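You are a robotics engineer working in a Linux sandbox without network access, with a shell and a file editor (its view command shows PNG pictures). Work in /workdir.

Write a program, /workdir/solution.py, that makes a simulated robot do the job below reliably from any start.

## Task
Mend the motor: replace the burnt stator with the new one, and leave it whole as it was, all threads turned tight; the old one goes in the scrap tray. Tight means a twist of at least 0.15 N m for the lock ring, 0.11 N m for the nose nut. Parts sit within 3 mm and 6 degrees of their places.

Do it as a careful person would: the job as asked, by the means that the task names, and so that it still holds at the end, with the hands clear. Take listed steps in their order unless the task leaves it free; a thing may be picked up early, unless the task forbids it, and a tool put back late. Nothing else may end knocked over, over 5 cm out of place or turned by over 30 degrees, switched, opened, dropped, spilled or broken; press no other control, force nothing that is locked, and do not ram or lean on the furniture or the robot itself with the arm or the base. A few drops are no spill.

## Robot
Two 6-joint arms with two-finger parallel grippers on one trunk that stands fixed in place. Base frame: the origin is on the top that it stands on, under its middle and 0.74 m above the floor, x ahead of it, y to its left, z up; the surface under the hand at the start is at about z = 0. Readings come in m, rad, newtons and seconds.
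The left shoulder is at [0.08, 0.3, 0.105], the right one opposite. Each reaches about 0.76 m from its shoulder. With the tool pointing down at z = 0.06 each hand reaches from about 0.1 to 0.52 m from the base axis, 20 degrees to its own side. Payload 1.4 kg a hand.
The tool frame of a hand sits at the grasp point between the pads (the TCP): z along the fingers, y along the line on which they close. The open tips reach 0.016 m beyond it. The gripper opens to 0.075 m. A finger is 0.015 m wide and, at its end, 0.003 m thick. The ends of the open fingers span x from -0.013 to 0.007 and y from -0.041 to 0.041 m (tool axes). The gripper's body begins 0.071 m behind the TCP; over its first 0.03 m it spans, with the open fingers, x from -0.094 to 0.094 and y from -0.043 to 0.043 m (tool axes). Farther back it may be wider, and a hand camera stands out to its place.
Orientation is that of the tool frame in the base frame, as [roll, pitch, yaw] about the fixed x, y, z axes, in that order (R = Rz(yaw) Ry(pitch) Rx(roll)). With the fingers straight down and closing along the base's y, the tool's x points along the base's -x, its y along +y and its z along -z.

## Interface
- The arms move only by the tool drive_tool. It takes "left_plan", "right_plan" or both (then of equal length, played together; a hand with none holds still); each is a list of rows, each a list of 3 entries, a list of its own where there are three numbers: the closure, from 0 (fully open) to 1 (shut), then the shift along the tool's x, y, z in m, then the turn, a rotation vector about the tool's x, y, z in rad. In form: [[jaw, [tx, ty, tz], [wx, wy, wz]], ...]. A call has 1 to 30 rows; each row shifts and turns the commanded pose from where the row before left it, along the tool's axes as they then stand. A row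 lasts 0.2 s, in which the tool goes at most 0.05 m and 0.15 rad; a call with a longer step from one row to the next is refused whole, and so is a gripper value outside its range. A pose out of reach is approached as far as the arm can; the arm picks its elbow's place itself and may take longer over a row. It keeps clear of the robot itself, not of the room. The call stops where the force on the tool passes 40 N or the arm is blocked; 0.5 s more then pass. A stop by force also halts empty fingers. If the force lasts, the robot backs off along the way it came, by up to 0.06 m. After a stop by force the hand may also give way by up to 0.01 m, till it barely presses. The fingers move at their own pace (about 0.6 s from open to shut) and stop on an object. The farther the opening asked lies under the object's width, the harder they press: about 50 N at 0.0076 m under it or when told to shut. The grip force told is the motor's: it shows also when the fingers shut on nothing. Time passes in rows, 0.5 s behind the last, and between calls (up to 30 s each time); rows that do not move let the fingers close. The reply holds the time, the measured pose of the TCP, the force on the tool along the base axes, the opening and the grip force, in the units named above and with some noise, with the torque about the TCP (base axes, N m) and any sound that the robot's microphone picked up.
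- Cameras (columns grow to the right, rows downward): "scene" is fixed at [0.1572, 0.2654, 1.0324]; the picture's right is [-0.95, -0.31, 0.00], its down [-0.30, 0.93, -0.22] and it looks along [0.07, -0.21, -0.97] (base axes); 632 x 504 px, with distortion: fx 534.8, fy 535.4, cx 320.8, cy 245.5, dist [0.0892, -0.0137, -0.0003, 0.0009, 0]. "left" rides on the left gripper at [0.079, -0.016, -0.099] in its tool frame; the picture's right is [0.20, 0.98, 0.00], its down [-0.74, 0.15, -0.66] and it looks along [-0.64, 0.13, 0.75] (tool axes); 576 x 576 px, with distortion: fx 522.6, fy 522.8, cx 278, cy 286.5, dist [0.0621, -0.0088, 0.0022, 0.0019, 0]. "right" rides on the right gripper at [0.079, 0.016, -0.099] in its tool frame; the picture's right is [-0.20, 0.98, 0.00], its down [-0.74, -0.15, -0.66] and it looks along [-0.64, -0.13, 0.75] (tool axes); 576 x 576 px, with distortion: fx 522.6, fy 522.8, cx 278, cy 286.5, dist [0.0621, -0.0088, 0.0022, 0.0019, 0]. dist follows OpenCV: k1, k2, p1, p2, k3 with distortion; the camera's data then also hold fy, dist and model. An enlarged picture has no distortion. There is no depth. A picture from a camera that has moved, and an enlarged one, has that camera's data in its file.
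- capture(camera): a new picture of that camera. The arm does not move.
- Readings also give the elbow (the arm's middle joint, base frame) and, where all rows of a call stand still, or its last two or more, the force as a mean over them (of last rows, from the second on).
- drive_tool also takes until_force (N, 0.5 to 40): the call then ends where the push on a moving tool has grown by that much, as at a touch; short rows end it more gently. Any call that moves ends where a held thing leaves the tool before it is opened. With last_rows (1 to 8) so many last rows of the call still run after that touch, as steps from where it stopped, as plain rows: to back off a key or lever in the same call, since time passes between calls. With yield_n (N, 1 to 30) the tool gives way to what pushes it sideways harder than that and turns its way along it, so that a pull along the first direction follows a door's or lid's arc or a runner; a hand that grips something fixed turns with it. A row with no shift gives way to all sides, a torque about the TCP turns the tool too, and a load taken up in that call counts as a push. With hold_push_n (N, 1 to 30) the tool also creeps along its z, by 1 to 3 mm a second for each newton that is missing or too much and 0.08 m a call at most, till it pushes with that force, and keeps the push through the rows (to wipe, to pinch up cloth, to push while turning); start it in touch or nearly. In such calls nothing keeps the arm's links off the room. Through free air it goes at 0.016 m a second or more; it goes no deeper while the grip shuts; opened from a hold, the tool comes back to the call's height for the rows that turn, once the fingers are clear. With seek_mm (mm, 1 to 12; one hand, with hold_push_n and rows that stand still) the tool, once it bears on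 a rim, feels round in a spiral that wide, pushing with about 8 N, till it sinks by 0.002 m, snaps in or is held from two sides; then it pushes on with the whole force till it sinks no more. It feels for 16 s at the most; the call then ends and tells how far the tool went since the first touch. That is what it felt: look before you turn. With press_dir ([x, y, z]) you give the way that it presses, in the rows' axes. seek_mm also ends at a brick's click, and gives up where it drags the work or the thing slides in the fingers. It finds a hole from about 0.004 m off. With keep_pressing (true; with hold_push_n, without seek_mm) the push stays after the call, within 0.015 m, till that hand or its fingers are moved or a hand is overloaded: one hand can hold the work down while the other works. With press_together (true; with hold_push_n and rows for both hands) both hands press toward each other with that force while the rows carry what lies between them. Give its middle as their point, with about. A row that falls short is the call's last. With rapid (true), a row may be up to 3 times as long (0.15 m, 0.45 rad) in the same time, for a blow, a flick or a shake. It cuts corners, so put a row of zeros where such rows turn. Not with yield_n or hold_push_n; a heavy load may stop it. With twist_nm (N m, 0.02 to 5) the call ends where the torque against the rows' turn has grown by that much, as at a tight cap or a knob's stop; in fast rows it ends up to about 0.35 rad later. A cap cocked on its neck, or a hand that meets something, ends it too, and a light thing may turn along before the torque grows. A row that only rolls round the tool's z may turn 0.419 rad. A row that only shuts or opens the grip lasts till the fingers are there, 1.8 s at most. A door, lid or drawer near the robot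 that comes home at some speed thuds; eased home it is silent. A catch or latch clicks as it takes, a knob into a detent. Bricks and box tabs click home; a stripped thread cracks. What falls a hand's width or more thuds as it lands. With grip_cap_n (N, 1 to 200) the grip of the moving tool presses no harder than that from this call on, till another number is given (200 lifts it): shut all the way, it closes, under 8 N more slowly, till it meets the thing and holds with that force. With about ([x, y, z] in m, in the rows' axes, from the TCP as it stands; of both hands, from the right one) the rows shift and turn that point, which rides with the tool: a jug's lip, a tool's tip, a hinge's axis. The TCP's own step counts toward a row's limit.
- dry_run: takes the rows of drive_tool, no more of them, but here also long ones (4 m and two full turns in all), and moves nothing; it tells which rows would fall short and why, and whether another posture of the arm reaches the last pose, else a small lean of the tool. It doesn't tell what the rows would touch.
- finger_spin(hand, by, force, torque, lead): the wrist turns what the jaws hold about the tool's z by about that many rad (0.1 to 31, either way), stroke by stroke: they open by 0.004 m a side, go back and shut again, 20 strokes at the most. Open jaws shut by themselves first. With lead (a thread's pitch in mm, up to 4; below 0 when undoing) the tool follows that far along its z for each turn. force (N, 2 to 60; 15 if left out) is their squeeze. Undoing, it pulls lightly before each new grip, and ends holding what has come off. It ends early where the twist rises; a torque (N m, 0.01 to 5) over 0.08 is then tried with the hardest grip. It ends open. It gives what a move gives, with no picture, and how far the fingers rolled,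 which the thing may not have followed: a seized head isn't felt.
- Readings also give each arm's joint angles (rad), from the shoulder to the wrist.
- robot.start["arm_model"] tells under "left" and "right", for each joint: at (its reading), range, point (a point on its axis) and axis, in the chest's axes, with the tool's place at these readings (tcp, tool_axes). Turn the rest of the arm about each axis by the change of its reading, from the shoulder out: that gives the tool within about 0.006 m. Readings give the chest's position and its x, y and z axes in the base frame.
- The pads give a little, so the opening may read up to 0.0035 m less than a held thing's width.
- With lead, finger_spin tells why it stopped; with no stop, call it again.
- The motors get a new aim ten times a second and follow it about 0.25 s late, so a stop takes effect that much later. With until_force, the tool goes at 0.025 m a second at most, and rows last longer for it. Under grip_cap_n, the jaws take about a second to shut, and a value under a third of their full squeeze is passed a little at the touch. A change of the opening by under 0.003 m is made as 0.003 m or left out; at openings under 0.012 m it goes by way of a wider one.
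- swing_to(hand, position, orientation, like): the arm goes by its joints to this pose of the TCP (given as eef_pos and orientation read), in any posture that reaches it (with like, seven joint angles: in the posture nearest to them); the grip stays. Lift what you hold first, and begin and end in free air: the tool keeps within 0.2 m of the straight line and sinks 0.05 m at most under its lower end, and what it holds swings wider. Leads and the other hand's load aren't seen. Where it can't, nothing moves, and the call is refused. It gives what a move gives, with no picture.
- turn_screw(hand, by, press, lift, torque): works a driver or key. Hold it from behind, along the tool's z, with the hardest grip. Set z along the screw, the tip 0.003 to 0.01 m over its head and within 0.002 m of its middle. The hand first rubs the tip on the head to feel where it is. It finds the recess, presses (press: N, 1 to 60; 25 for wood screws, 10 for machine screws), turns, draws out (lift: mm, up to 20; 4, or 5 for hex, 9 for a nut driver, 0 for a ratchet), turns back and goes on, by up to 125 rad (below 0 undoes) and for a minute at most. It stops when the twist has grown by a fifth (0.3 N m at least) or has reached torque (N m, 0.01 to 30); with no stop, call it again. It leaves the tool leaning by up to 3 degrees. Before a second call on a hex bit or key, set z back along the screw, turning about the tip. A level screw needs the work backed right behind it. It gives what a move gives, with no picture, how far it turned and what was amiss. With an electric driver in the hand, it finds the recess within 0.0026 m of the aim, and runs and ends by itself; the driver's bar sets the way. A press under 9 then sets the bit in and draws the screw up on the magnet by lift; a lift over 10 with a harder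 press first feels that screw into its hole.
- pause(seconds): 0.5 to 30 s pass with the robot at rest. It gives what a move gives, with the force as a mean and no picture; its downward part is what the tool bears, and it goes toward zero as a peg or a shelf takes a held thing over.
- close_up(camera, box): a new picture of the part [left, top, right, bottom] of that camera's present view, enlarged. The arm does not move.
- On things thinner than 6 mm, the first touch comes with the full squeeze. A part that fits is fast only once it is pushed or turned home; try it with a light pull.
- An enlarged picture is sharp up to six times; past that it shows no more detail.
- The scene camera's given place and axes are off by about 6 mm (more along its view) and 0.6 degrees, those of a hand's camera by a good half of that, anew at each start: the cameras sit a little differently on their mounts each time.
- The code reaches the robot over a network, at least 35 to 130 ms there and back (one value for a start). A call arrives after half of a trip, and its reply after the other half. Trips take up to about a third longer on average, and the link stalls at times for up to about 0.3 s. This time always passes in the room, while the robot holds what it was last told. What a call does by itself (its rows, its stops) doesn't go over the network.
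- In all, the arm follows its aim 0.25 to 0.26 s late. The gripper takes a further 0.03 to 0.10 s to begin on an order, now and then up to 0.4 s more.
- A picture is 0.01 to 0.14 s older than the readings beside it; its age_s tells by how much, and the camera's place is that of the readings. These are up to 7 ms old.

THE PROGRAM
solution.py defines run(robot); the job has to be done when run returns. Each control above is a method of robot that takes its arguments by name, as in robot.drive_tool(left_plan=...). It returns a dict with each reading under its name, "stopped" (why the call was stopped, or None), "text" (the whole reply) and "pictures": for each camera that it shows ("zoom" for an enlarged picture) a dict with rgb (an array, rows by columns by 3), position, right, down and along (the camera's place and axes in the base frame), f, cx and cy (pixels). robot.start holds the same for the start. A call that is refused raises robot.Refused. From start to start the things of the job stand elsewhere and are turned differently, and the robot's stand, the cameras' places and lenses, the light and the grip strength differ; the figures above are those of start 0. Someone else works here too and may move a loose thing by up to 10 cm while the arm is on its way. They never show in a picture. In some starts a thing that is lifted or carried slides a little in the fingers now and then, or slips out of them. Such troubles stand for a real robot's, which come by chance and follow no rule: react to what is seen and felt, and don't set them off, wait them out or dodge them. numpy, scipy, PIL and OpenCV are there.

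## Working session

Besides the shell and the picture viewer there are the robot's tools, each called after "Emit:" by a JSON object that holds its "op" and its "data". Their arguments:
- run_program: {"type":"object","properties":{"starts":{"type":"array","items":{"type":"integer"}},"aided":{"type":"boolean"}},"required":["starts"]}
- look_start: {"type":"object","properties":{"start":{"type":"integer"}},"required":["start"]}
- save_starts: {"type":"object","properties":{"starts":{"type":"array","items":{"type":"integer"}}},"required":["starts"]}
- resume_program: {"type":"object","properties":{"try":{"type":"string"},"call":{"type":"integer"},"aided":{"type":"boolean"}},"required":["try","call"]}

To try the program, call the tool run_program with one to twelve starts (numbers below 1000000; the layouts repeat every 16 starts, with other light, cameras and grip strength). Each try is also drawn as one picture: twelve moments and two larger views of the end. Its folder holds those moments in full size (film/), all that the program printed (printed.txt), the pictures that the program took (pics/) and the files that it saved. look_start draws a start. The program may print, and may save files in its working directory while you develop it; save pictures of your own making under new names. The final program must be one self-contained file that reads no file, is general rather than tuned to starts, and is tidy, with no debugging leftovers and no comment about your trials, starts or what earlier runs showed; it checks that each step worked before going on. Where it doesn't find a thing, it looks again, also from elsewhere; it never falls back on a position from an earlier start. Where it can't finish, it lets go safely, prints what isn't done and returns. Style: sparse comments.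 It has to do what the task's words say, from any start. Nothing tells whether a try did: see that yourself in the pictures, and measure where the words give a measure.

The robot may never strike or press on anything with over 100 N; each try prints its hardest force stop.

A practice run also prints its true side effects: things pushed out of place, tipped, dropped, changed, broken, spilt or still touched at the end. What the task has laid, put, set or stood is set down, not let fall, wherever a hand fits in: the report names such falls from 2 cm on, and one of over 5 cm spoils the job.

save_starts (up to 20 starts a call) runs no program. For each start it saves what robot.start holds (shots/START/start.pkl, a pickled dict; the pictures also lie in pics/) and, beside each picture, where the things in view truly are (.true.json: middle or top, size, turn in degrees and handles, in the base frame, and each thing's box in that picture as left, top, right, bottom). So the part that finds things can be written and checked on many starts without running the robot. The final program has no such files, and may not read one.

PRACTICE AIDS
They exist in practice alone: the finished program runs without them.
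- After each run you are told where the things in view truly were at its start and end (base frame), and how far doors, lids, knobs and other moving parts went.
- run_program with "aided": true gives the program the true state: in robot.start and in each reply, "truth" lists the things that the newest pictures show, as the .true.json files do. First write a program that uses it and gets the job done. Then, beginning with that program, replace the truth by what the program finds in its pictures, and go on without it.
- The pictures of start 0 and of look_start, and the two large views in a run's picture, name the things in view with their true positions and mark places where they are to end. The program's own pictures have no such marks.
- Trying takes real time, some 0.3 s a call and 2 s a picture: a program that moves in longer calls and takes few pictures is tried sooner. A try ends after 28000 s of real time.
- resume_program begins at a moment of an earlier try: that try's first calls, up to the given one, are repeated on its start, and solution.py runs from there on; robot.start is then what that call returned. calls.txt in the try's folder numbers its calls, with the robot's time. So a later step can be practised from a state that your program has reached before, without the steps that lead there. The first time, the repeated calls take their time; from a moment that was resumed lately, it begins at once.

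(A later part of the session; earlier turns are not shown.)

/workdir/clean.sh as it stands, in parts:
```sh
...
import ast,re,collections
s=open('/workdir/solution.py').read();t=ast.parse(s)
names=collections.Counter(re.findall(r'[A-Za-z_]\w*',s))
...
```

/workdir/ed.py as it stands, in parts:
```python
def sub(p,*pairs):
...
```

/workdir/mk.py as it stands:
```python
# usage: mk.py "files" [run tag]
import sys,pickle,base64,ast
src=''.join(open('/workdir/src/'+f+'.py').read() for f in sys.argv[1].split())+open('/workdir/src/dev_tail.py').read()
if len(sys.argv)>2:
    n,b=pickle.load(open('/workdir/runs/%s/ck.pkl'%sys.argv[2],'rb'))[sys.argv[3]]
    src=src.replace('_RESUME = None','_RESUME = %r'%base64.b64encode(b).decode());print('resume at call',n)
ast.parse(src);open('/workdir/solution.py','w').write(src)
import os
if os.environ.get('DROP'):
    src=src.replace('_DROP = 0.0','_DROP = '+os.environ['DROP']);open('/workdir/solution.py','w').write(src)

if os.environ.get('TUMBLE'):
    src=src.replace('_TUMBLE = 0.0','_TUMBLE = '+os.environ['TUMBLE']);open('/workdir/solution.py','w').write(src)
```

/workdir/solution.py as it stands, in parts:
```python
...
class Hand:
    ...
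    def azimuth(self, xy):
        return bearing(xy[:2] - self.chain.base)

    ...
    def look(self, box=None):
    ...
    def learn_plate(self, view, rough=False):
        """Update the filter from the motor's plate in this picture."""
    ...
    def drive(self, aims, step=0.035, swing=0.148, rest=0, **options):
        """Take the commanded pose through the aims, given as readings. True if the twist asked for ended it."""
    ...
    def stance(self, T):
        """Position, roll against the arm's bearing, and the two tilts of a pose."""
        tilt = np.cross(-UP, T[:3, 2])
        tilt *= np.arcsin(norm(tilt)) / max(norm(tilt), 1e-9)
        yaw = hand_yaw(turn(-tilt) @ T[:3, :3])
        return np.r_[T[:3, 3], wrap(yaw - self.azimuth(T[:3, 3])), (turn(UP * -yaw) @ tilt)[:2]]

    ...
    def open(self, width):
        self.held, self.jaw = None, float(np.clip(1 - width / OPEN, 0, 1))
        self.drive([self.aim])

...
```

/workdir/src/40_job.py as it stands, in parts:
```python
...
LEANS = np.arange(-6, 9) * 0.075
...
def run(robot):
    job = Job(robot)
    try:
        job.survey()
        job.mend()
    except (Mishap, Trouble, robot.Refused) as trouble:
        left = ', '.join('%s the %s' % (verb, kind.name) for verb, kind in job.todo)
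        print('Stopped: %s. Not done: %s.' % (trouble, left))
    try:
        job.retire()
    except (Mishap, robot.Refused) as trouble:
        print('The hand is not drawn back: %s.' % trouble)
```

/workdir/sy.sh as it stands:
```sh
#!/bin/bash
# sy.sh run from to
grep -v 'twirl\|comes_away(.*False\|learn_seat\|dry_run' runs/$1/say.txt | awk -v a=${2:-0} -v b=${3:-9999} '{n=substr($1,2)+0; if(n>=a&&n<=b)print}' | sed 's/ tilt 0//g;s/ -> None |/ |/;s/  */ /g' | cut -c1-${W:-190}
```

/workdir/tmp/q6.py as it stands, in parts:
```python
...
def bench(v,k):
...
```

```bash
cd /workdir; W=200 ./sy.sh 041_start156 478 600 | grep -v 'fetch\|still_bare\|pick(' | cut -c1-178 | head -50
```

```text
#478 t630 level_on_shaft(bell .) -> 0.02247 {[0.36, 0.134] z0.023 yaw -48.0 n478}
#478 t630 put_on(propeller)
#482 t636 sight(propeller . [378. 345.8] 0.02) -> T[376.9 348.3 -0.3] yaw 121 {[0.372, 0.341] z0.0 yaw -59.0 n482}
#484 t637 sight(propeller . [376.9 348.2] 0.02) -> T[376.8 349. -1.7] yaw 121 {[0.372, 0.341] z0.0 yaw -59.0 n484}
#485 t637 sharpen(propeller T[376.8 349. -1.7] yaw 121 .) -> (0.734 T[376.2 349.2 -2.3] tilt 1 yaw 121) 
#490 t643 shut(propeller T[376.2 349.2 -2.3] tilt 1 yaw 121 35) | tcp[ 10.8 210.5 14.9] r1.96 l-0.00 w22.8 foot[ 11.9 208.8 -2.3] hold[ 2. 0. 17.2] -0.9 tw0.03 
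#491 t644 offer(propeller)
#494 t648 sharpen(propeller T[371.6 144.2 92.8] tilt 6 yaw 45 . . 4 .) -> (0.7756 T[369. 140.7 97.5] tilt 1 yaw 45) 
#494 t648 measure() | tcp[ 6.4 2.5 115. ] r1.26 l-0.01 w22.8 foot[ 6.1 2.2 96.9] hold[ 0.3 0.2 18.1] -1.0 tw0.02 
#500 t656 feel_round(0.0025) | tcp[ -1.2 -2.2 102.5] r1.26 l-0.02 w22.8 foot[-1.4 -2.9 84.4] hold[ 0.3 0.2 18.1] -1.0 tw0.02 
#502 t660 feel_round(0.004) | tcp[ -0.8 -1.8 102.5] r1.26 l-0.02 w22.8 foot[-1.1 -2.4 84.4] hold[ 0.3 0.2 18.1] -1.0 tw0.02 
#504 t667 feel_round(0.0055) | tcp[ -0.4 -0.8 102.5] r1.26 l-0.02 w22.8 foot[-0.6 -1.4 84.4] hold[ 0.3 0.2 18.1] -1.0 tw0.04 
#505 t667 ** Mishap in press(0.06): the propeller does not go down the shaft | tcp[ -0.4 -0.9 102.4] r1.26 l-0.02 w22.8 foot[-0.7 -1.5 84.4] hold[ 0.3 0.2 18.1] -1.0 tw0.00
#505 t667 put_on(propeller)
#505 t667 offer(propeller)
#508 t668 sharpen(propeller T[360.2 137.7 93.1] yaw 44 . . 4 .) -> (0.7353 T[360.5 138.6 92. ] yaw 44) 
#508 t668 measure() | tcp[ -1.5 0.2 109.5] r1.26 l-0.02 w22.8 foot[-2.3 -0.3 91.7] hold[ 0.5 0.1 17.7] -1.1 tw-0.02 
#515 t675 press(0.06) | tcp[ 0.3 0.3 76.2] r1.25 l-0.02 w22.8 foot[-0.3 -0.2 58.5] hold[ 0.5 0.1 17.7] -1.1 tw0.01 
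#519 t678 level_on_shaft(propeller .) -> 0.05908 {[0.36, 0.135] z0.06 yaw -136.0 n519}
#519 t678 put_on(washer)
#522 t681 sight(washer . [315.5 247.1] 0.02) -> T[315.7 248. -2.1] yaw 33 {[0.312, 0.241] z0.0 yaw -77.0 n522}
#524 t682 sight(washer . [315.7 248. ] 0.02) -> T[315.8 248.1 -2.5] yaw 33 {[0.312, 0.241] z0.0 yaw -77.0 n524}
#525 t682 sharpen(washer T[315.8 248.1 -2.5] yaw 33 .) -> (0.8808 T[315.2 247.7 -1.2] tilt 1 yaw 33) 
#530 t687 shut(washer T[315.2 247.7 -1.2] tilt 1 yaw 33 35) | tcp[-48.2 110.1 16. ] r0.77 l-0.00 w22.4 foot[-48.5 110.1 -1.1] hold[ 0.2 0. 17.1] 0.2 tw0.03 
#531 t688 offer(washer)
#534 t692 sharpen(washer T[364.3 139.9 99.7] tilt 1 yaw -27 . . 4 .) -> (0.8337 T[363.6 140.2 100.9] yaw -27) 
#534 t692 measure() | tcp[ 0.4 0.9 118.1] r0.01 l0.01 w22.4 foot[ 0.9 0.9 100.3] hold[-0.2 0.2 17.8] 0.4 tw0.05 
#540 t698 press(0.07) | tcp[-0.3 -0.8 86.4] r0.00 l0.01 w22.4 foot[ 0.1 -0.7 68.6] hold[-0.2 0.2 17.8] 0.4 tw0.00 
#544 t701 level_on_shaft(washer .) -> 0.06908 {[0.361, 0.134] z0.07 yaw -140.0 n544}
#544 t701 put_on(nut)
#547 t706 sight(nut . [270.5 190.8] 0.02) -> T[270.3 189.6 -2.1] yaw 84 {[0.268, 0.182] z0.0 yaw -72.0 n547}
#549 t707 sight(nut . [270.3 189.5] 0.02) -> T[270.9 188.5 -0.5] tilt 1 yaw 84 {[0.268, 0.182] z0.0 yaw -72.0 n549}
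#550 t707 sharpen(nut T[270.9 188.5 -0.5] tilt 1 yaw 84 .) -> (0.8017 T[270.7 188.1 -0. ] tilt 1 yaw 84) 
#555 t712 shut(nut T[270.7 188.1 -0. ] tilt 1 yaw 84 35) | tcp[-91. 51.1 17.3] r1.96 l0.00 w21.1 foot[-91.2 48.7 -0. ] hold[ 2.4 0. 17.3] 0.4 tw-0.02 
#556 t713 offer(nut)
#559 t716 sharpen(nut T[361.9 140.2 102.4] tilt 1 yaw 84 . . 0 .) -> (0.4017 T[361.9 140.3 102.8] tilt 2 yaw 84) 
#559 t716 measure() | tcp[ -0.7 4.3 118.1] r1.95 l0.01 w21.1 foot[ -0.8 2.3 102.4] hold[ 2.1 -0. 15.7] -1.0 tw-0.03 
#564 t725 feel_round(0.0025 0.0045) | tcp[ 0.3 1.6 102.2] r1.94 l-0.03 w21.1 foot[ 0. -1. 86.6] hold[ 2.1 -0. 15.7] -1.0 tw-0.02 
#564 t725 screw_on(nut)
#564 t725 ** Mishap in screw_on(nut): the hand cannot turn here | tcp[ 0.3 1.6 102.2] r1.94 l-0.03 w21.1 foot[ 0. -1. 86.6] hold[ 2.1 -0. 15.7] -1.0 tw-0.02
#564 t725 recover(nut)
#567 t731 level_on_shaft(nut .) -> 0.08522 {[0.361, 0.134] z0.086 yaw -74.0 n567}
#567 t731 put_on(nut)
#567 t731 screw_on(nut)
#572 t737 shut(nut T[362.4 139.2 85.2] yaw 84 35) | tcp[ 0.3 0.9 106.4] r1.95 l0.08 w21.1 foot[ 0.3 -0. 85.2] hold[ 2.6 0. 21.1] 4.4 tw0.01 
#580 t752 shut(nut T[362.4 139.2 84.5] yaw 84 35) | tcp[ 0.2 0.9 106.1] r1.95 l0.08 w21.1 foot[ 0.3 -0. 84.5] hold[ 2.5 0. 21.6] 4.3 tw-0.02 
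#588 t768 shut(nut T[362.3 139.1 83.7] yaw 84 35) | tcp[ -0.1 -0. 105.3] r1.95 l0.08 w21.5 foot[-0.1 0. 83.7] hold[ 1.7 0. 21.5] 4.5 tw0.01 
#596 t783 shut(nut T[362.4 139.2 82.9] yaw 84 35) | tcp[ 0.4 1.1 105.4] r1.95 l0.08 w21.1 foot[ 0.4 -0. 82.9] hold[ 2.8 0. 22.3] 4.3 tw-0.01 
#600 t787 shut(nut T[362.4 139.2 82.9] yaw 84 35) | tcp[ -0. 1.1 104.1] r1.95 l0.08 w21.1 foot[-0. 0. 82.9] hold[ 2.8 0. 21.1] 4.4 tw0.04 
```

```bash
cd /workdir; cat > tmp/e_156.py <<'E'
import sys; sys.path.insert(0,'/workdir')
from ed import sub
sub('40_job',
"""        hand, kind = self.hand, self.hand.held
        view = hand.look()
        hand.learn_plate(view)
""","""        hand, kind = self.hand, self.hand.held
        hand.drive([hand.aim])
        view = hand.look()
        hand.learn_plate(view)
""",
"""    def stroke(self, kind, lean):
""","""    def present_lean(self):
        return LEANS[abs(LEANS + self.hand.stance(self.hand.pose)[5]).argmin()]

    def stroke(self, kind, lean):
""",
"LEANS[abs(LEANS + hand.stance(hand.pose)[5]).argmin()]","self.present_lean()",
"half = self.stroke(kind, -hand.stance(hand.pose)[5])\n","half = self.stroke(kind, self.present_lean())\n",
"hand.azimuth(bench.axis)), -hand.stance(hand.pose)[5]","hand.azimuth(bench.axis)), self.present_lean()",
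"self.stroke(kind, -hand.stance(hand.pose)[5]), hand.held","self.stroke(kind, self.present_lean()), hand.held",
"    except (Mishap, Trouble, robot.Refused) as trouble:\n","    except Exception as trouble:\n")
E
python3 tmp/e_156.py; ./clean.sh; grep -n "stance(" src/40_job.py; python3 mk.py "10_base 20_plate 25_parts 30_hand 40_job"; python3 - <<'E'
s=open('/workdir/solution.py').read()
s=s.replace("    except Exception as trouble:\n","    except (Mishap, Trouble, robot.Refused) as trouble:\n")
open('/workdir/solution.py','w').write(s)
E
grep -n "def load_src\|def main\|open('solution" mk.py
```

```text
1977 lines; over 120: 0 over 130: 0 max 120
533:            spots = self.bench.free_spots(kind, rolls, hand.stance(hand.pose)[3])
602:        return LEANS[abs(LEANS + self.hand.stance(self.hand.pose)[5]).argmin()]
```

Emit:
{"op": "run_program", "data": {"starts": [157,158,160,161,162,163,164,165,166,231,168,172], "aided": true}}

```text
start 157: the program ran to its end; ended at 853 s after 636 calls; force stops 0; side effects: none; picture: runs/042_start157/film.png
truly, at the start (base frame, m): new stator middle [0.182, 0.245, 0.007], turned 115.0 degrees; rotor bell middle [0.29, 0.205, 0.041], turned -135.0 degrees; long propeller middle [0.29, 0.205, 0.065], turned -135.0 degrees; propeller washer middle [0.29, 0.205, 0.074], turned -135.0 degrees; lock ring middle [0.29, 0.205, 0.04], turned -135.0 degrees; nose nut middle [0.29, 0.205, 0.091], turned -135.0 degrees; scrap tray top [0.184, -0.014, 0.004], turned -135.0 degrees; scrap tray middle [0.184, -0.014, 0.013], turned -135.0 degrees; leaflet middle [0.529, -0.014, 0.133], turned -126.0 degrees
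truly, at the end (base frame, m): new stator middle [0.29, 0.205, 0.029], turned 71.0 degrees; rotor bell middle [0.29, 0.205, 0.041], turned -135.0 degrees; long propeller middle [0.29, 0.205, 0.065], turned -137.0 degrees; propeller washer middle [0.29, 0.205, 0.074], turned -145.0 degrees; lock ring middle [0.29, 0.205, 0.04], turned -122.0 degrees; nose nut middle [0.29, 0.205, 0.091], turned -72.0 degrees; burnt stator middle [0.183, -0.019, 0.011], turned -158.0 degrees; scrap tray top [0.184, -0.014, 0.004], turned -135.0 degrees; scrap tray middle [0.184, -0.014, 0.013], turned -135.0 degrees; leaflet middle [0.529, -0.014, 0.133], turned -126.0 degrees

start 158: the program ran to its end; ended at 954 s after 866 calls; force stops 0; side effects: none; picture: runs/042_start158/film.png
truly, at the start (base frame, m): new stator middle [0.071, 0.055, 0.007], turned 179.0 degrees; rotor bell middle [0.325, 0.17, 0.041], turned -135.0 degrees; long propeller middle [0.325, 0.17, 0.065], turned -135.0 degrees; propeller washer middle [0.325, 0.17, 0.074], turned -135.0 degrees; nose nut middle [0.325, 0.17, 0.091], turned -135.0 degrees; scrap tray top [0.219, -0.049, 0.004], turned -135.0 degrees; scrap tray middle [0.219, -0.049, 0.013], turned -135.0 degrees; leaflet middle [0.603, 0.03, 0.133], turned -148.0 degrees
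truly, at the end (base frame, m): new stator middle [0.325, 0.169, 0.029], turned -135.0 degrees; rotor bell middle [0.326, 0.17, 0.041], turned -134.0 degrees; long propeller middle [0.325, 0.17, 0.065], turned -136.0 degrees; propeller washer middle [0.325, 0.169, 0.074], turned -143.0 degrees; lock ring middle [0.325, 0.17, 0.04], turned -131.0 degrees; nose nut middle [0.325, 0.17, 0.091], turned -50.0 degrees; burnt stator middle [0.217, -0.046, 0.011], turned -173.0 degrees; scrap tray top [0.219, -0.05, 0.004], turned -135.0 degrees; scrap tray middle [0.219, -0.05, 0.013], turned -135.0 degrees; leaflet middle [0.603, 0.03, 0.133], turned -148.0 degrees

start 160: the program ran to its end; ended at 933 s after 658 calls; force stops 0; side effects: none; picture: runs/042_start160/film.png
truly, at the start (base frame, m): new stator middle [0.19, 0.178, 0.007], turned 155.0 degrees; rotor bell middle [0.325, 0.099, 0.041], turned -135.0 degrees; long propeller middle [0.325, 0.099, 0.065], turned -135.0 degrees; propeller washer middle [0.325, 0.099, 0.074], turned -135.0 degrees; lock ring middle [0.325, 0.099, 0.04], turned -135.0 degrees; nose nut middle [0.325, 0.099, 0.091], turned -135.0 degrees; scrap tray top [0.168, -0.098, 0.004], turned -47.0 degrees; scrap tray middle [0.168, -0.098, 0.013], turned -47.0 degrees; leaflet middle [0.558, -0.138, 0.133], turned -121.0 degrees
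truly, at the end (base frame, m): new stator middle [0.325, 0.099, 0.029], turned 160.0 degrees; rotor bell middle [0.325, 0.099, 0.041], turned -136.0 degrees; long propeller middle [0.325, 0.099, 0.065], turned 46.0 degrees; propeller washer middle [0.325, 0.099, 0.074], turned -136.0 degrees; lock ring middle [0.325, 0.099, 0.04], turned -125.0 degrees; nose nut middle [0.325, 0.099, 0.091], turned -47.0 degrees; burnt stator middle [0.176, -0.095, 0.011], turned 145.0 degrees; scrap tray top [0.168, -0.098, 0.004], turned -47.0 degrees; scrap tray middle [0.168, -0.098, 0.013], turned -47.0 degrees; leaflet middle [0.558, -0.138, 0.133], turned -121.0 degrees

start 161: the program ran to its end; ended at 907 s after 652 calls; force stops 0; side effects: none; picture: runs/042_start161/film.png
truly, at the start (base frame, m): new stator middle [0.186, 0.123, 0.007], turned 135.0 degrees; rotor bell middle [0.396, 0.17, 0.041], turned -135.0 degrees; long propeller middle [0.396, 0.17, 0.065], turned -135.0 degrees; propeller washer middle [0.396, 0.17, 0.074], turned -135.0 degrees; lock ring middle [0.396, 0.17, 0.04], turned -135.0 degrees; nose nut middle [0.396, 0.17, 0.091], turned -135.0 degrees; burnt stator middle [0.396, 0.17, 0.029], turned -135.0 degrees; scrap tray top [0.326, -0.001, 0.004], turned -147.0 degrees; scrap tray middle [0.326, -0.001, 0.013], turned -147.0 degrees; leaflet middle [0.638, -0.055, 0.133], turned -121.0 degrees
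truly, at the end (base frame, m): new stator middle [0.396, 0.17, 0.029], turned 157.0 degrees; rotor bell middle [0.396, 0.17, 0.041], turned -61.0 degrees; long propeller middle [0.396, 0.169, 0.065], turned -134.0 degrees; propeller washer middle [0.396, 0.169, 0.074], turned -145.0 degrees; lock ring middle [0.396, 0.17, 0.04], turned -132.0 degrees; nose nut middle [0.396, 0.17, 0.091], turned -71.0 degrees; burnt stator middle [0.33, -0.001, 0.011], turned -162.0 degrees; scrap tray top [0.326, -0.001, 0.004], turned -147.0 degrees; scrap tray middle [0.326, -0.001, 0.013], turned -147.0 degrees; leaflet middle [0.638, -0.055, 0.133], turned -121.0 degrees

start 162: the program ran to its end; ended at 897 s after 640 calls; force stops 0; side effects: none; picture: runs/042_start162/film.png
truly, at the start (base frame, m): new stator middle [0.197, 0.255, 0.007], turned 24.0 degrees; rotor bell middle [0.361, 0.205, 0.041], turned -135.0 degrees; long propeller middle [0.361, 0.205, 0.065], turned -135.0 degrees; propeller washer middle [0.361, 0.205, 0.074], turned -135.0 degrees; nose nut middle [0.361, 0.205, 0.091], turned -135.0 degrees; burnt stator middle [0.361, 0.205, 0.029], turned -135.0 degrees; scrap tray top [0.291, 0.025, 0.004], turned 115.0 degrees; scrap tray middle [0.291, 0.025, 0.013], turned 115.0 degrees; leaflet middle [0.608, -0.011, 0.133], turned -128.0 degrees
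truly, at the end (base frame, m): new stator middle [0.361, 0.205, 0.029], turned 2.0 degrees; rotor bell middle [0.361, 0.205, 0.041], turned -135.0 degrees; long propeller middle [0.36, 0.205, 0.065], turned -136.0 degrees; propeller washer middle [0.36, 0.205, 0.074], turned -131.0 degrees; lock ring middle [0.361, 0.205, 0.04], turned -135.0 degrees; nose nut middle [0.361, 0.205, 0.091], turned -62.0 degrees; burnt stator middle [0.283, 0.027, 0.011], turned -98.0 degrees; scrap tray top [0.291, 0.025, 0.004], turned 115.0 degrees; scrap tray middle [0.291, 0.025, 0.013], turned 115.0 degrees; leaflet middle [0.608, -0.011, 0.133], turned -128.0 degrees

start 163: the program ran to its end; ended at 880 s after 653 calls; force stops 0; side effects: none; picture: runs/042_start163/film.png
truly, at the start (base frame, m): new stator middle [0.136, 0.209, 0.007], turned -159.0 degrees; rotor bell middle [0.29, 0.134, 0.041], turned -135.0 degrees; long propeller middle [0.29, 0.134, 0.065], turned -135.0 degrees; propeller washer middle [0.29, 0.134, 0.074], turned -135.0 degrees; nose nut middle [0.29, 0.134, 0.091], turned -135.0 degrees; scrap tray top [0.244, -0.026, 0.004], turned -126.0 degrees; scrap tray middle [0.244, -0.026, 0.013], turned -126.0 degrees; leaflet middle [0.579, -0.016, 0.133], turned -139.0 degrees
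truly, at the end (base frame, m): new stator middle [0.29, 0.134, 0.029], turned -179.0 degrees; rotor bell middle [0.29, 0.134, 0.041], turned -134.0 degrees; long propeller middle [0.29, 0.135, 0.065], turned -135.0 degrees; propeller washer middle [0.29, 0.134, 0.074], turned -137.0 degrees; lock ring middle [0.29, 0.134, 0.04], turned -123.0 degrees; nose nut middle [0.29, 0.134, 0.091], turned -64.0 degrees; burnt stator middle [0.244, -0.027, 0.011], turned -162.0 degrees; scrap tray top [0.244, -0.026, 0.004], turned -126.0 degrees; scrap tray middle [0.244, -0.026, 0.013], turned -126.0 degrees; leaflet middle [0.579, -0.016, 0.133], turned -139.0 degrees

start 164: the program ran to its end; ended at 882 s after 646 calls; force stops 0; side effects: none; picture: runs/042_start164/film.png
truly, at the start (base frame, m): new stator middle [0.454, 0.113, 0.007], turned -35.0 degrees; rotor bell middle [0.325, 0.17, 0.041], turned -135.0 degrees; long propeller middle [0.325, 0.17, 0.065], turned -135.0 degrees; propeller washer middle [0.325, 0.17, 0.074], turned -135.0 degrees; lock ring middle [0.325, 0.17, 0.04], turned -135.0 degrees; nose nut middle [0.325, 0.17, 0.091], turned -135.0 degrees; burnt stator middle [0.325, 0.17, 0.029], turned -135.0 degrees; scrap tray top [0.226, 0.024, 0.004], turned -69.0 degrees; scrap tray middle [0.226, 0.024, 0.013], turned -69.0 degrees; leaflet middle [0.602, -0.117, 0.133], turned -135.0 degrees
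truly, at the end (base frame, m): new stator middle [0.325, 0.17, 0.029], turned -35.0 degrees; rotor bell middle [0.325, 0.17, 0.041], turned -135.0 degrees; long propeller middle [0.325, 0.17, 0.065], turned -135.0 degrees; propeller washer middle [0.325, 0.17, 0.074], turned -152.0 degrees; lock ring middle [0.325, 0.17, 0.04], turned -15.0 degrees; nose nut middle [0.325, 0.17, 0.091], turned 54.0 degrees; burnt stator middle [0.233, 0.031, 0.011], turned 91.0 degrees; scrap tray top [0.226, 0.024, 0.004], turned -69.0 degrees; scrap tray middle [0.226, 0.024, 0.013], turned -69.0 degrees; leaflet middle [0.602, -0.117, 0.133], turned -135.0 degrees

start 165: the program ran to its end; ended at 891 s after 649 calls; force stops 0; side effects: none; picture: runs/042_start165/film.png
truly, at the start (base frame, m): new stator middle [0.122, 0.021, 0.007], turned 151.0 degrees; rotor bell middle [0.361, 0.205, 0.041], turned -135.0 degrees; long propeller middle [0.361, 0.205, 0.065], turned -135.0 degrees; propeller washer middle [0.361, 0.205, 0.074], turned -135.0 degrees; nose nut middle [0.361, 0.205, 0.091], turned -135.0 degrees; burnt stator middle [0.361, 0.205, 0.029], turned -135.0 degrees; scrap tray top [0.255, -0.014, 0.004], turned -135.0 degrees; leaflet middle [0.611, 0.046, 0.133], turned -148.0 degrees; scrap tray middle [0.255, -0.014, 0.013], turned -135.0 degrees
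truly, at the end (base frame, m): new stator middle [0.361, 0.205, 0.029], turned -149.0 degrees; rotor bell middle [0.36, 0.205, 0.041], turned -138.0 degrees; long propeller middle [0.36, 0.205, 0.065], turned -135.0 degrees; propeller washer middle [0.361, 0.205, 0.074], turned -130.0 degrees; lock ring middle [0.361, 0.205, 0.04], turned -107.0 degrees; nose nut middle [0.361, 0.205, 0.091], turned -69.0 degrees; burnt stator middle [0.252, -0.017, 0.011], turned -165.0 degrees; scrap tray top [0.255, -0.014, 0.004], turned -135.0 degrees; scrap tray middle [0.255, -0.014, 0.013], turned -135.0 degrees; leaflet middle [0.611, 0.046, 0.133], turned -148.0 degrees

start 166: the program ran to its end; ended at 882 s after 655 calls; force stops 0; side effects: none; picture: runs/042_start166/film.png
truly, at the start (base frame, m): new stator middle [0.269, 0.049, 0.007], turned 134.0 degrees; rotor bell middle [0.255, 0.17, 0.041], turned -135.0 degrees; long propeller middle [0.255, 0.17, 0.065], turned -135.0 degrees; propeller washer middle [0.255, 0.17, 0.074], turned -135.0 degrees; nose nut middle [0.255, 0.17, 0.091], turned -135.0 degrees; burnt stator middle [0.255, 0.17, 0.029], turned -135.0 degrees; scrap tray top [0.13, 0.092, 0.004], turned 126.0 degrees; leaflet middle [0.568, 0.04, 0.133], turned -120.0 degrees; scrap tray middle [0.13, 0.092, 0.013], turned 126.0 degrees
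truly, at the end (base frame, m): new stator middle [0.255, 0.169, 0.029], turned 157.0 degrees; rotor bell middle [0.254, 0.17, 0.041], turned -137.0 degrees; long propeller middle [0.255, 0.17, 0.065], turned -135.0 degrees; propeller washer middle [0.254, 0.17, 0.074], turned -148.0 degrees; lock ring middle [0.255, 0.17, 0.04], turned -124.0 degrees; nose nut middle [0.255, 0.17, 0.091], turned -49.0 degrees; burnt stator middle [0.135, 0.098, 0.011], turned 119.0 degrees; scrap tray top [0.13, 0.092, 0.004], turned 126.0 degrees; leaflet middle [0.568, 0.04, 0.133], turned -120.0 degrees; scrap tray middle [0.13, 0.092, 0.013], turned 126.0 degrees

start 231: the program ran to its end; ended at 977 s after 757 calls; force stops 0; side effects: none; picture: runs/042_start231/film.png
truly, at the start (base frame, m): new stator middle [0.433, -0.046, 0.007], turned 9.0 degrees; rotor bell middle [0.45, 0.09, 0.041], turned 180.0 degrees; long propeller middle [0.45, 0.09, 0.065], turned -180.0 degrees; propeller washer middle [0.45, 0.09, 0.074], turned -180.0 degrees; lock ring middle [0.45, 0.09, 0.04], turned -180.0 degrees; nose nut middle [0.45, 0.09, 0.091], turned 180.0 degrees; burnt stator middle [0.45, 0.09, 0.029], turned -180.0 degrees; scrap tray top [0.22, 0.01, 0.004], turned -180.0 degrees; leaflet middle [0.557, -0.281, 0.133], turned -175.0 degrees; scrap tray middle [0.22, 0.01, 0.013], turned -180.0 degrees
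truly, at the end (base frame, m): new stator middle [0.45, 0.09, 0.029], turned 22.0 degrees; rotor bell middle [0.45, 0.09, 0.041], turned 178.0 degrees; long propeller middle [0.45, 0.09, 0.065], turned -179.0 degrees; propeller washer middle [0.45, 0.09, 0.074], turned -175.0 degrees; lock ring middle [0.45, 0.09, 0.04], turned 103.0 degrees; nose nut middle [0.45, 0.09, 0.091], turned -37.0 degrees; burnt stator middle [0.228, 0.007, 0.011], turned 125.0 degrees; scrap tray top [0.22, 0.01, 0.004], turned 180.0 degrees; leaflet middle [0.557, -0.281, 0.133], turned -175.0 degrees; scrap tray middle [0.22, 0.01, 0.013], turned 180.0 degrees

start 168: the program ran to its end; ended at 874 s after 658 calls; force stops 0; side effects: none; picture: runs/042_start168/film.png
truly, at the start (base frame, m): new stator middle [0.188, 0.022, 0.007], turned -106.0 degrees; rotor bell middle [0.325, 0.099, 0.041], turned -135.0 degrees; long propeller middle [0.325, 0.099, 0.065], turned -135.0 degrees; propeller washer middle [0.325, 0.099, 0.074], turned -135.0 degrees; nose nut middle [0.325, 0.099, 0.091], turned -135.0 degrees; scrap tray top [0.219, -0.12, 0.004], turned -135.0 degrees; scrap tray middle [0.219, -0.12, 0.013], turned -135.0 degrees; leaflet middle [0.579, -0.121, 0.133], turned -137.0 degrees
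truly, at the end (base frame, m): new stator middle [0.326, 0.099, 0.029], turned -78.0 degrees; rotor bell middle [0.325, 0.099, 0.041], turned -134.0 degrees; long propeller middle [0.326, 0.099, 0.065], turned -134.0 degrees; propeller washer middle [0.326, 0.099, 0.074], turned -136.0 degrees; lock ring middle [0.325, 0.099, 0.04], turned -128.0 degrees; nose nut middle [0.325, 0.099, 0.091], turned -70.0 degrees; burnt stator middle [0.217, -0.125, 0.011], turned -147.0 degrees; scrap tray top [0.219, -0.12, 0.004], turned -135.0 degrees; scrap tray middle [0.219, -0.12, 0.013], turned -135.0 degrees; leaflet middle [0.579, -0.121, 0.133], turned -137.0 degrees

start 172: the program ran to its end; ended at 909 s after 648 calls; force stops 0; side effects: none; picture: runs/042_start172/film.png
truly, at the start (base frame, m): new stator middle [0.437, 0.031, 0.007], turned 36.0 degrees; rotor bell middle [0.361, 0.134, 0.041], turned -135.0 degrees; long propeller middle [0.361, 0.134, 0.065], turned -135.0 degrees; propeller washer middle [0.361, 0.134, 0.074], turned -135.0 degrees; nose nut middle [0.361, 0.134, 0.091], turned -135.0 degrees; burnt stator middle [0.361, 0.134, 0.029], turned -135.0 degrees; scrap tray top [0.235, -0.044, 0.004], turned -59.0 degrees; leaflet middle [0.598, -0.192, 0.133], turned -134.0 degrees; scrap tray middle [0.235, -0.044, 0.013], turned -59.0 degrees
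truly, at the end (base frame, m): new stator middle [0.361, 0.134, 0.029], turned 132.0 degrees; rotor bell middle [0.361, 0.135, 0.041], turned -48.0 degrees; long propeller middle [0.36, 0.135, 0.065], turned -136.0 degrees; propeller washer middle [0.36, 0.134, 0.074], turned -139.0 degrees; lock ring middle [0.361, 0.134, 0.04], turned -137.0 degrees; nose nut middle [0.361, 0.134, 0.091], turned -71.0 degrees; burnt stator middle [0.234, -0.045, 0.011], turned 124.0 degrees; scrap tray top [0.235, -0.044, 0.004], turned -59.0 degrees; leaflet middle [0.598, -0.192, 0.133], turned -134.0 degrees; scrap tray middle [0.235, -0.044, 0.013], turned -59.0 degrees
```

```bash
cd /workdir && cat clean.sh && cat dl.sh && ls runs | tail -15 && ./clean.sh && wc -l solution.py && grep -n "truth\|TRACE\|trace\|open(" solution.py | head
```

```text
#!/bin/bash
cd /workdir; cat src/10_base.py src/20_plate.py src/25_parts.py src/30_hand.py src/40_job.py > solution.py
python3 - <<'P'
import ast,re,collections
s=open('/workdir/solution.py').read();t=ast.parse(s)
names=collections.Counter(re.findall(r'[A-Za-z_]\w*',s))
for n in ast.walk(t):
    if isinstance(n,(ast.FunctionDef,ast.ClassDef)) and names[n.name]<2 and not n.name.startswith('__') and n.name!='run': print('unused def',n.name)
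    if isinstance(n,ast.Name) and isinstance(n.ctx,ast.Store) and names[n.id]<2 and n.id!='_': print('unused name',n.id,n.lineno)
    if isinstance(n,ast.Attribute) and isinstance(n.ctx,ast.Store) and names[n.attr]<2: print('unused attr',n.attr,n.lineno)
    if isinstance(n,ast.FunctionDef):
        loads={m.id for m in ast.walk(n) if isinstance(m,ast.Name) and isinstance(m.ctx,ast.Load)}
        for a in n.args.args:
            if a.arg not in loads and a.arg!='self': print('unused arg',n.name,a.arg)
        for m in ast.walk(n):
            if isinstance(m,ast.Name) and isinstance(m.ctx,ast.Store) and m.id not in loads and m.id!='_': print('unused local',n.name,m.id)
L=[len(l) for l in s.split('\n')];print(len(L),'lines; over 120:',sum(l>120 for l in L),'over 130:',sum(l>130 for l in L),'max',max(L))
P
#!/bin/bash
# dl.sh run : drops and mishaps
grep '@@\|\*\*\|force' runs/$1/say.txt | grep -v dry_run | sed 's/ tilt 0 / /g;s/  */ /g;s/Mishap in //' | cut -c1-${W:-150} | head -${N:-30}
041_start155
041_start156
041_start215
042_start157
042_start158
042_start160
042_start161
042_start162
042_start163
042_start164
042_start165
042_start166
042_start168
042_start172
042_start231
1977 lines; over 120: 0 over 130: 0 max 120
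1976 solution.py
1073:    def open(self, width):
1375:        hand.open(opening(kind))
1390:        hand.open(OPEN)
1588:            hand.open(opening(kind))
1689:        hand.open(width)
1732:            hand.open(opening(kind))
1766:            hand.open(opening(kind))
1837:            hand.open(opening(kind))
1855:        hand.open(opening(kind))
1947:            hand.open(opening(kind))
```

```bash
cd /workdir && for d in runs/042_*; do echo "== $d"; N=6 ./dl.sh $(basename $d); done; sed -n 1,60p solution.py
```

```text
== runs/042_start157
== runs/042_start158
== runs/042_start160
#478 t651 ** pick(propeller .): the propeller is not where it was | tcp[ 97. 184. 28.5] r1.93 l0.00 w43.2 tw0.05
== runs/042_start161
#439 t597 ** pick(bell .): the rotor bell is not where it was | tcp[-117.5 -82.1 76.4] r0.02 l0.01 w74.0 tw0.04
== runs/042_start162
== runs/042_start163
#448 t596 ** pick(bell .): the rotor bell is not where it was | tcp[ 23.5 282.2 72.5] r0.00 l0.01 w74.0 tw-0.04
== runs/042_start164
#263 t366 ** set_down(ring T[216.6 454.7 18.9] tilt 180 yaw -24 0.04794): the part slipped out of the fingers | tcp[-105.6 285.6 30.1] r1.95 l0.01 w0.
#524 t674 ** pick(nut .): the nose nut is not where it was | tcp[-75.1 60.1 64.1] r1.95 l0.00 w44.5 tw0.04
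== runs/042_start165
== runs/042_start166
#300 t413 ** pick(stator .): the new stator is not where it was | tcp[ 12.7 -124.2 66.5] r0.01 l0.01 w61.0 tw-0.07
== runs/042_start168
#486 t621 ** pick(propeller .): the propeller is not where it was | tcp[ 25.8 135.4 67.4] r0.00 l0.01 w43.9 tw0.01
== runs/042_start172
#204 t281 ** shut(spacer T[361.4 139.4 46. ] yaw -28 35): the fingers missed the brass spacer | tcp[-0.4 0.8 62. ] r-0.00 l-0.01 w25.6 tw-0.03
#322 t445 ** offer(stator): the new stator has turned in the fingers | tcp[ -4.3 0.2 108.5] r-0.00 l0.04 w40.0 foot[-6. 1.2 91.4] hold[ 2.7 0.1 17. ] 
== runs/042_start231
"""Mend the motor: strip the shaft, swap the stator, rebuild the stack and tighten both threads."""
import copy
import itertools
import re

import cv2
import numpy as np
from scipy import ndimage
from scipy.optimize import least_squares
from scipy.spatial.transform import Rotation

MM = 1e-3
DEG = np.pi / 180
X, Y, UP = np.eye(3)
DOWN = np.diag([-1.0, 1.0, -1.0])


class Mishap(Exception):
    """A step went wrong and may be tried again."""


class Short(Mishap):
    """The arm fell short of a pose."""


class Trouble(Exception):
    """The job cannot go on."""


# ---------------------------------------------------------------- geometry

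def norm(v, axis=None):
    return np.linalg.norm(v, axis=axis)


def first(pair):
    return pair[0]


def pairs(items):
    return zip(items, items[1:])


def turn(w):
    return cv2.Rodrigues(np.array(w, float))[0]


def rotvec(R):
    return Rotation.from_matrix(R).as_rotvec()


def wrap(angle, period=2 * np.pi):
    return (angle + period / 2) % period - period / 2


def frame(p=(0, 0, 0), R=np.eye(3)):
    T = np.eye(4)
    T[:3, :3], T[:3, 3] = R, p
    return T
```

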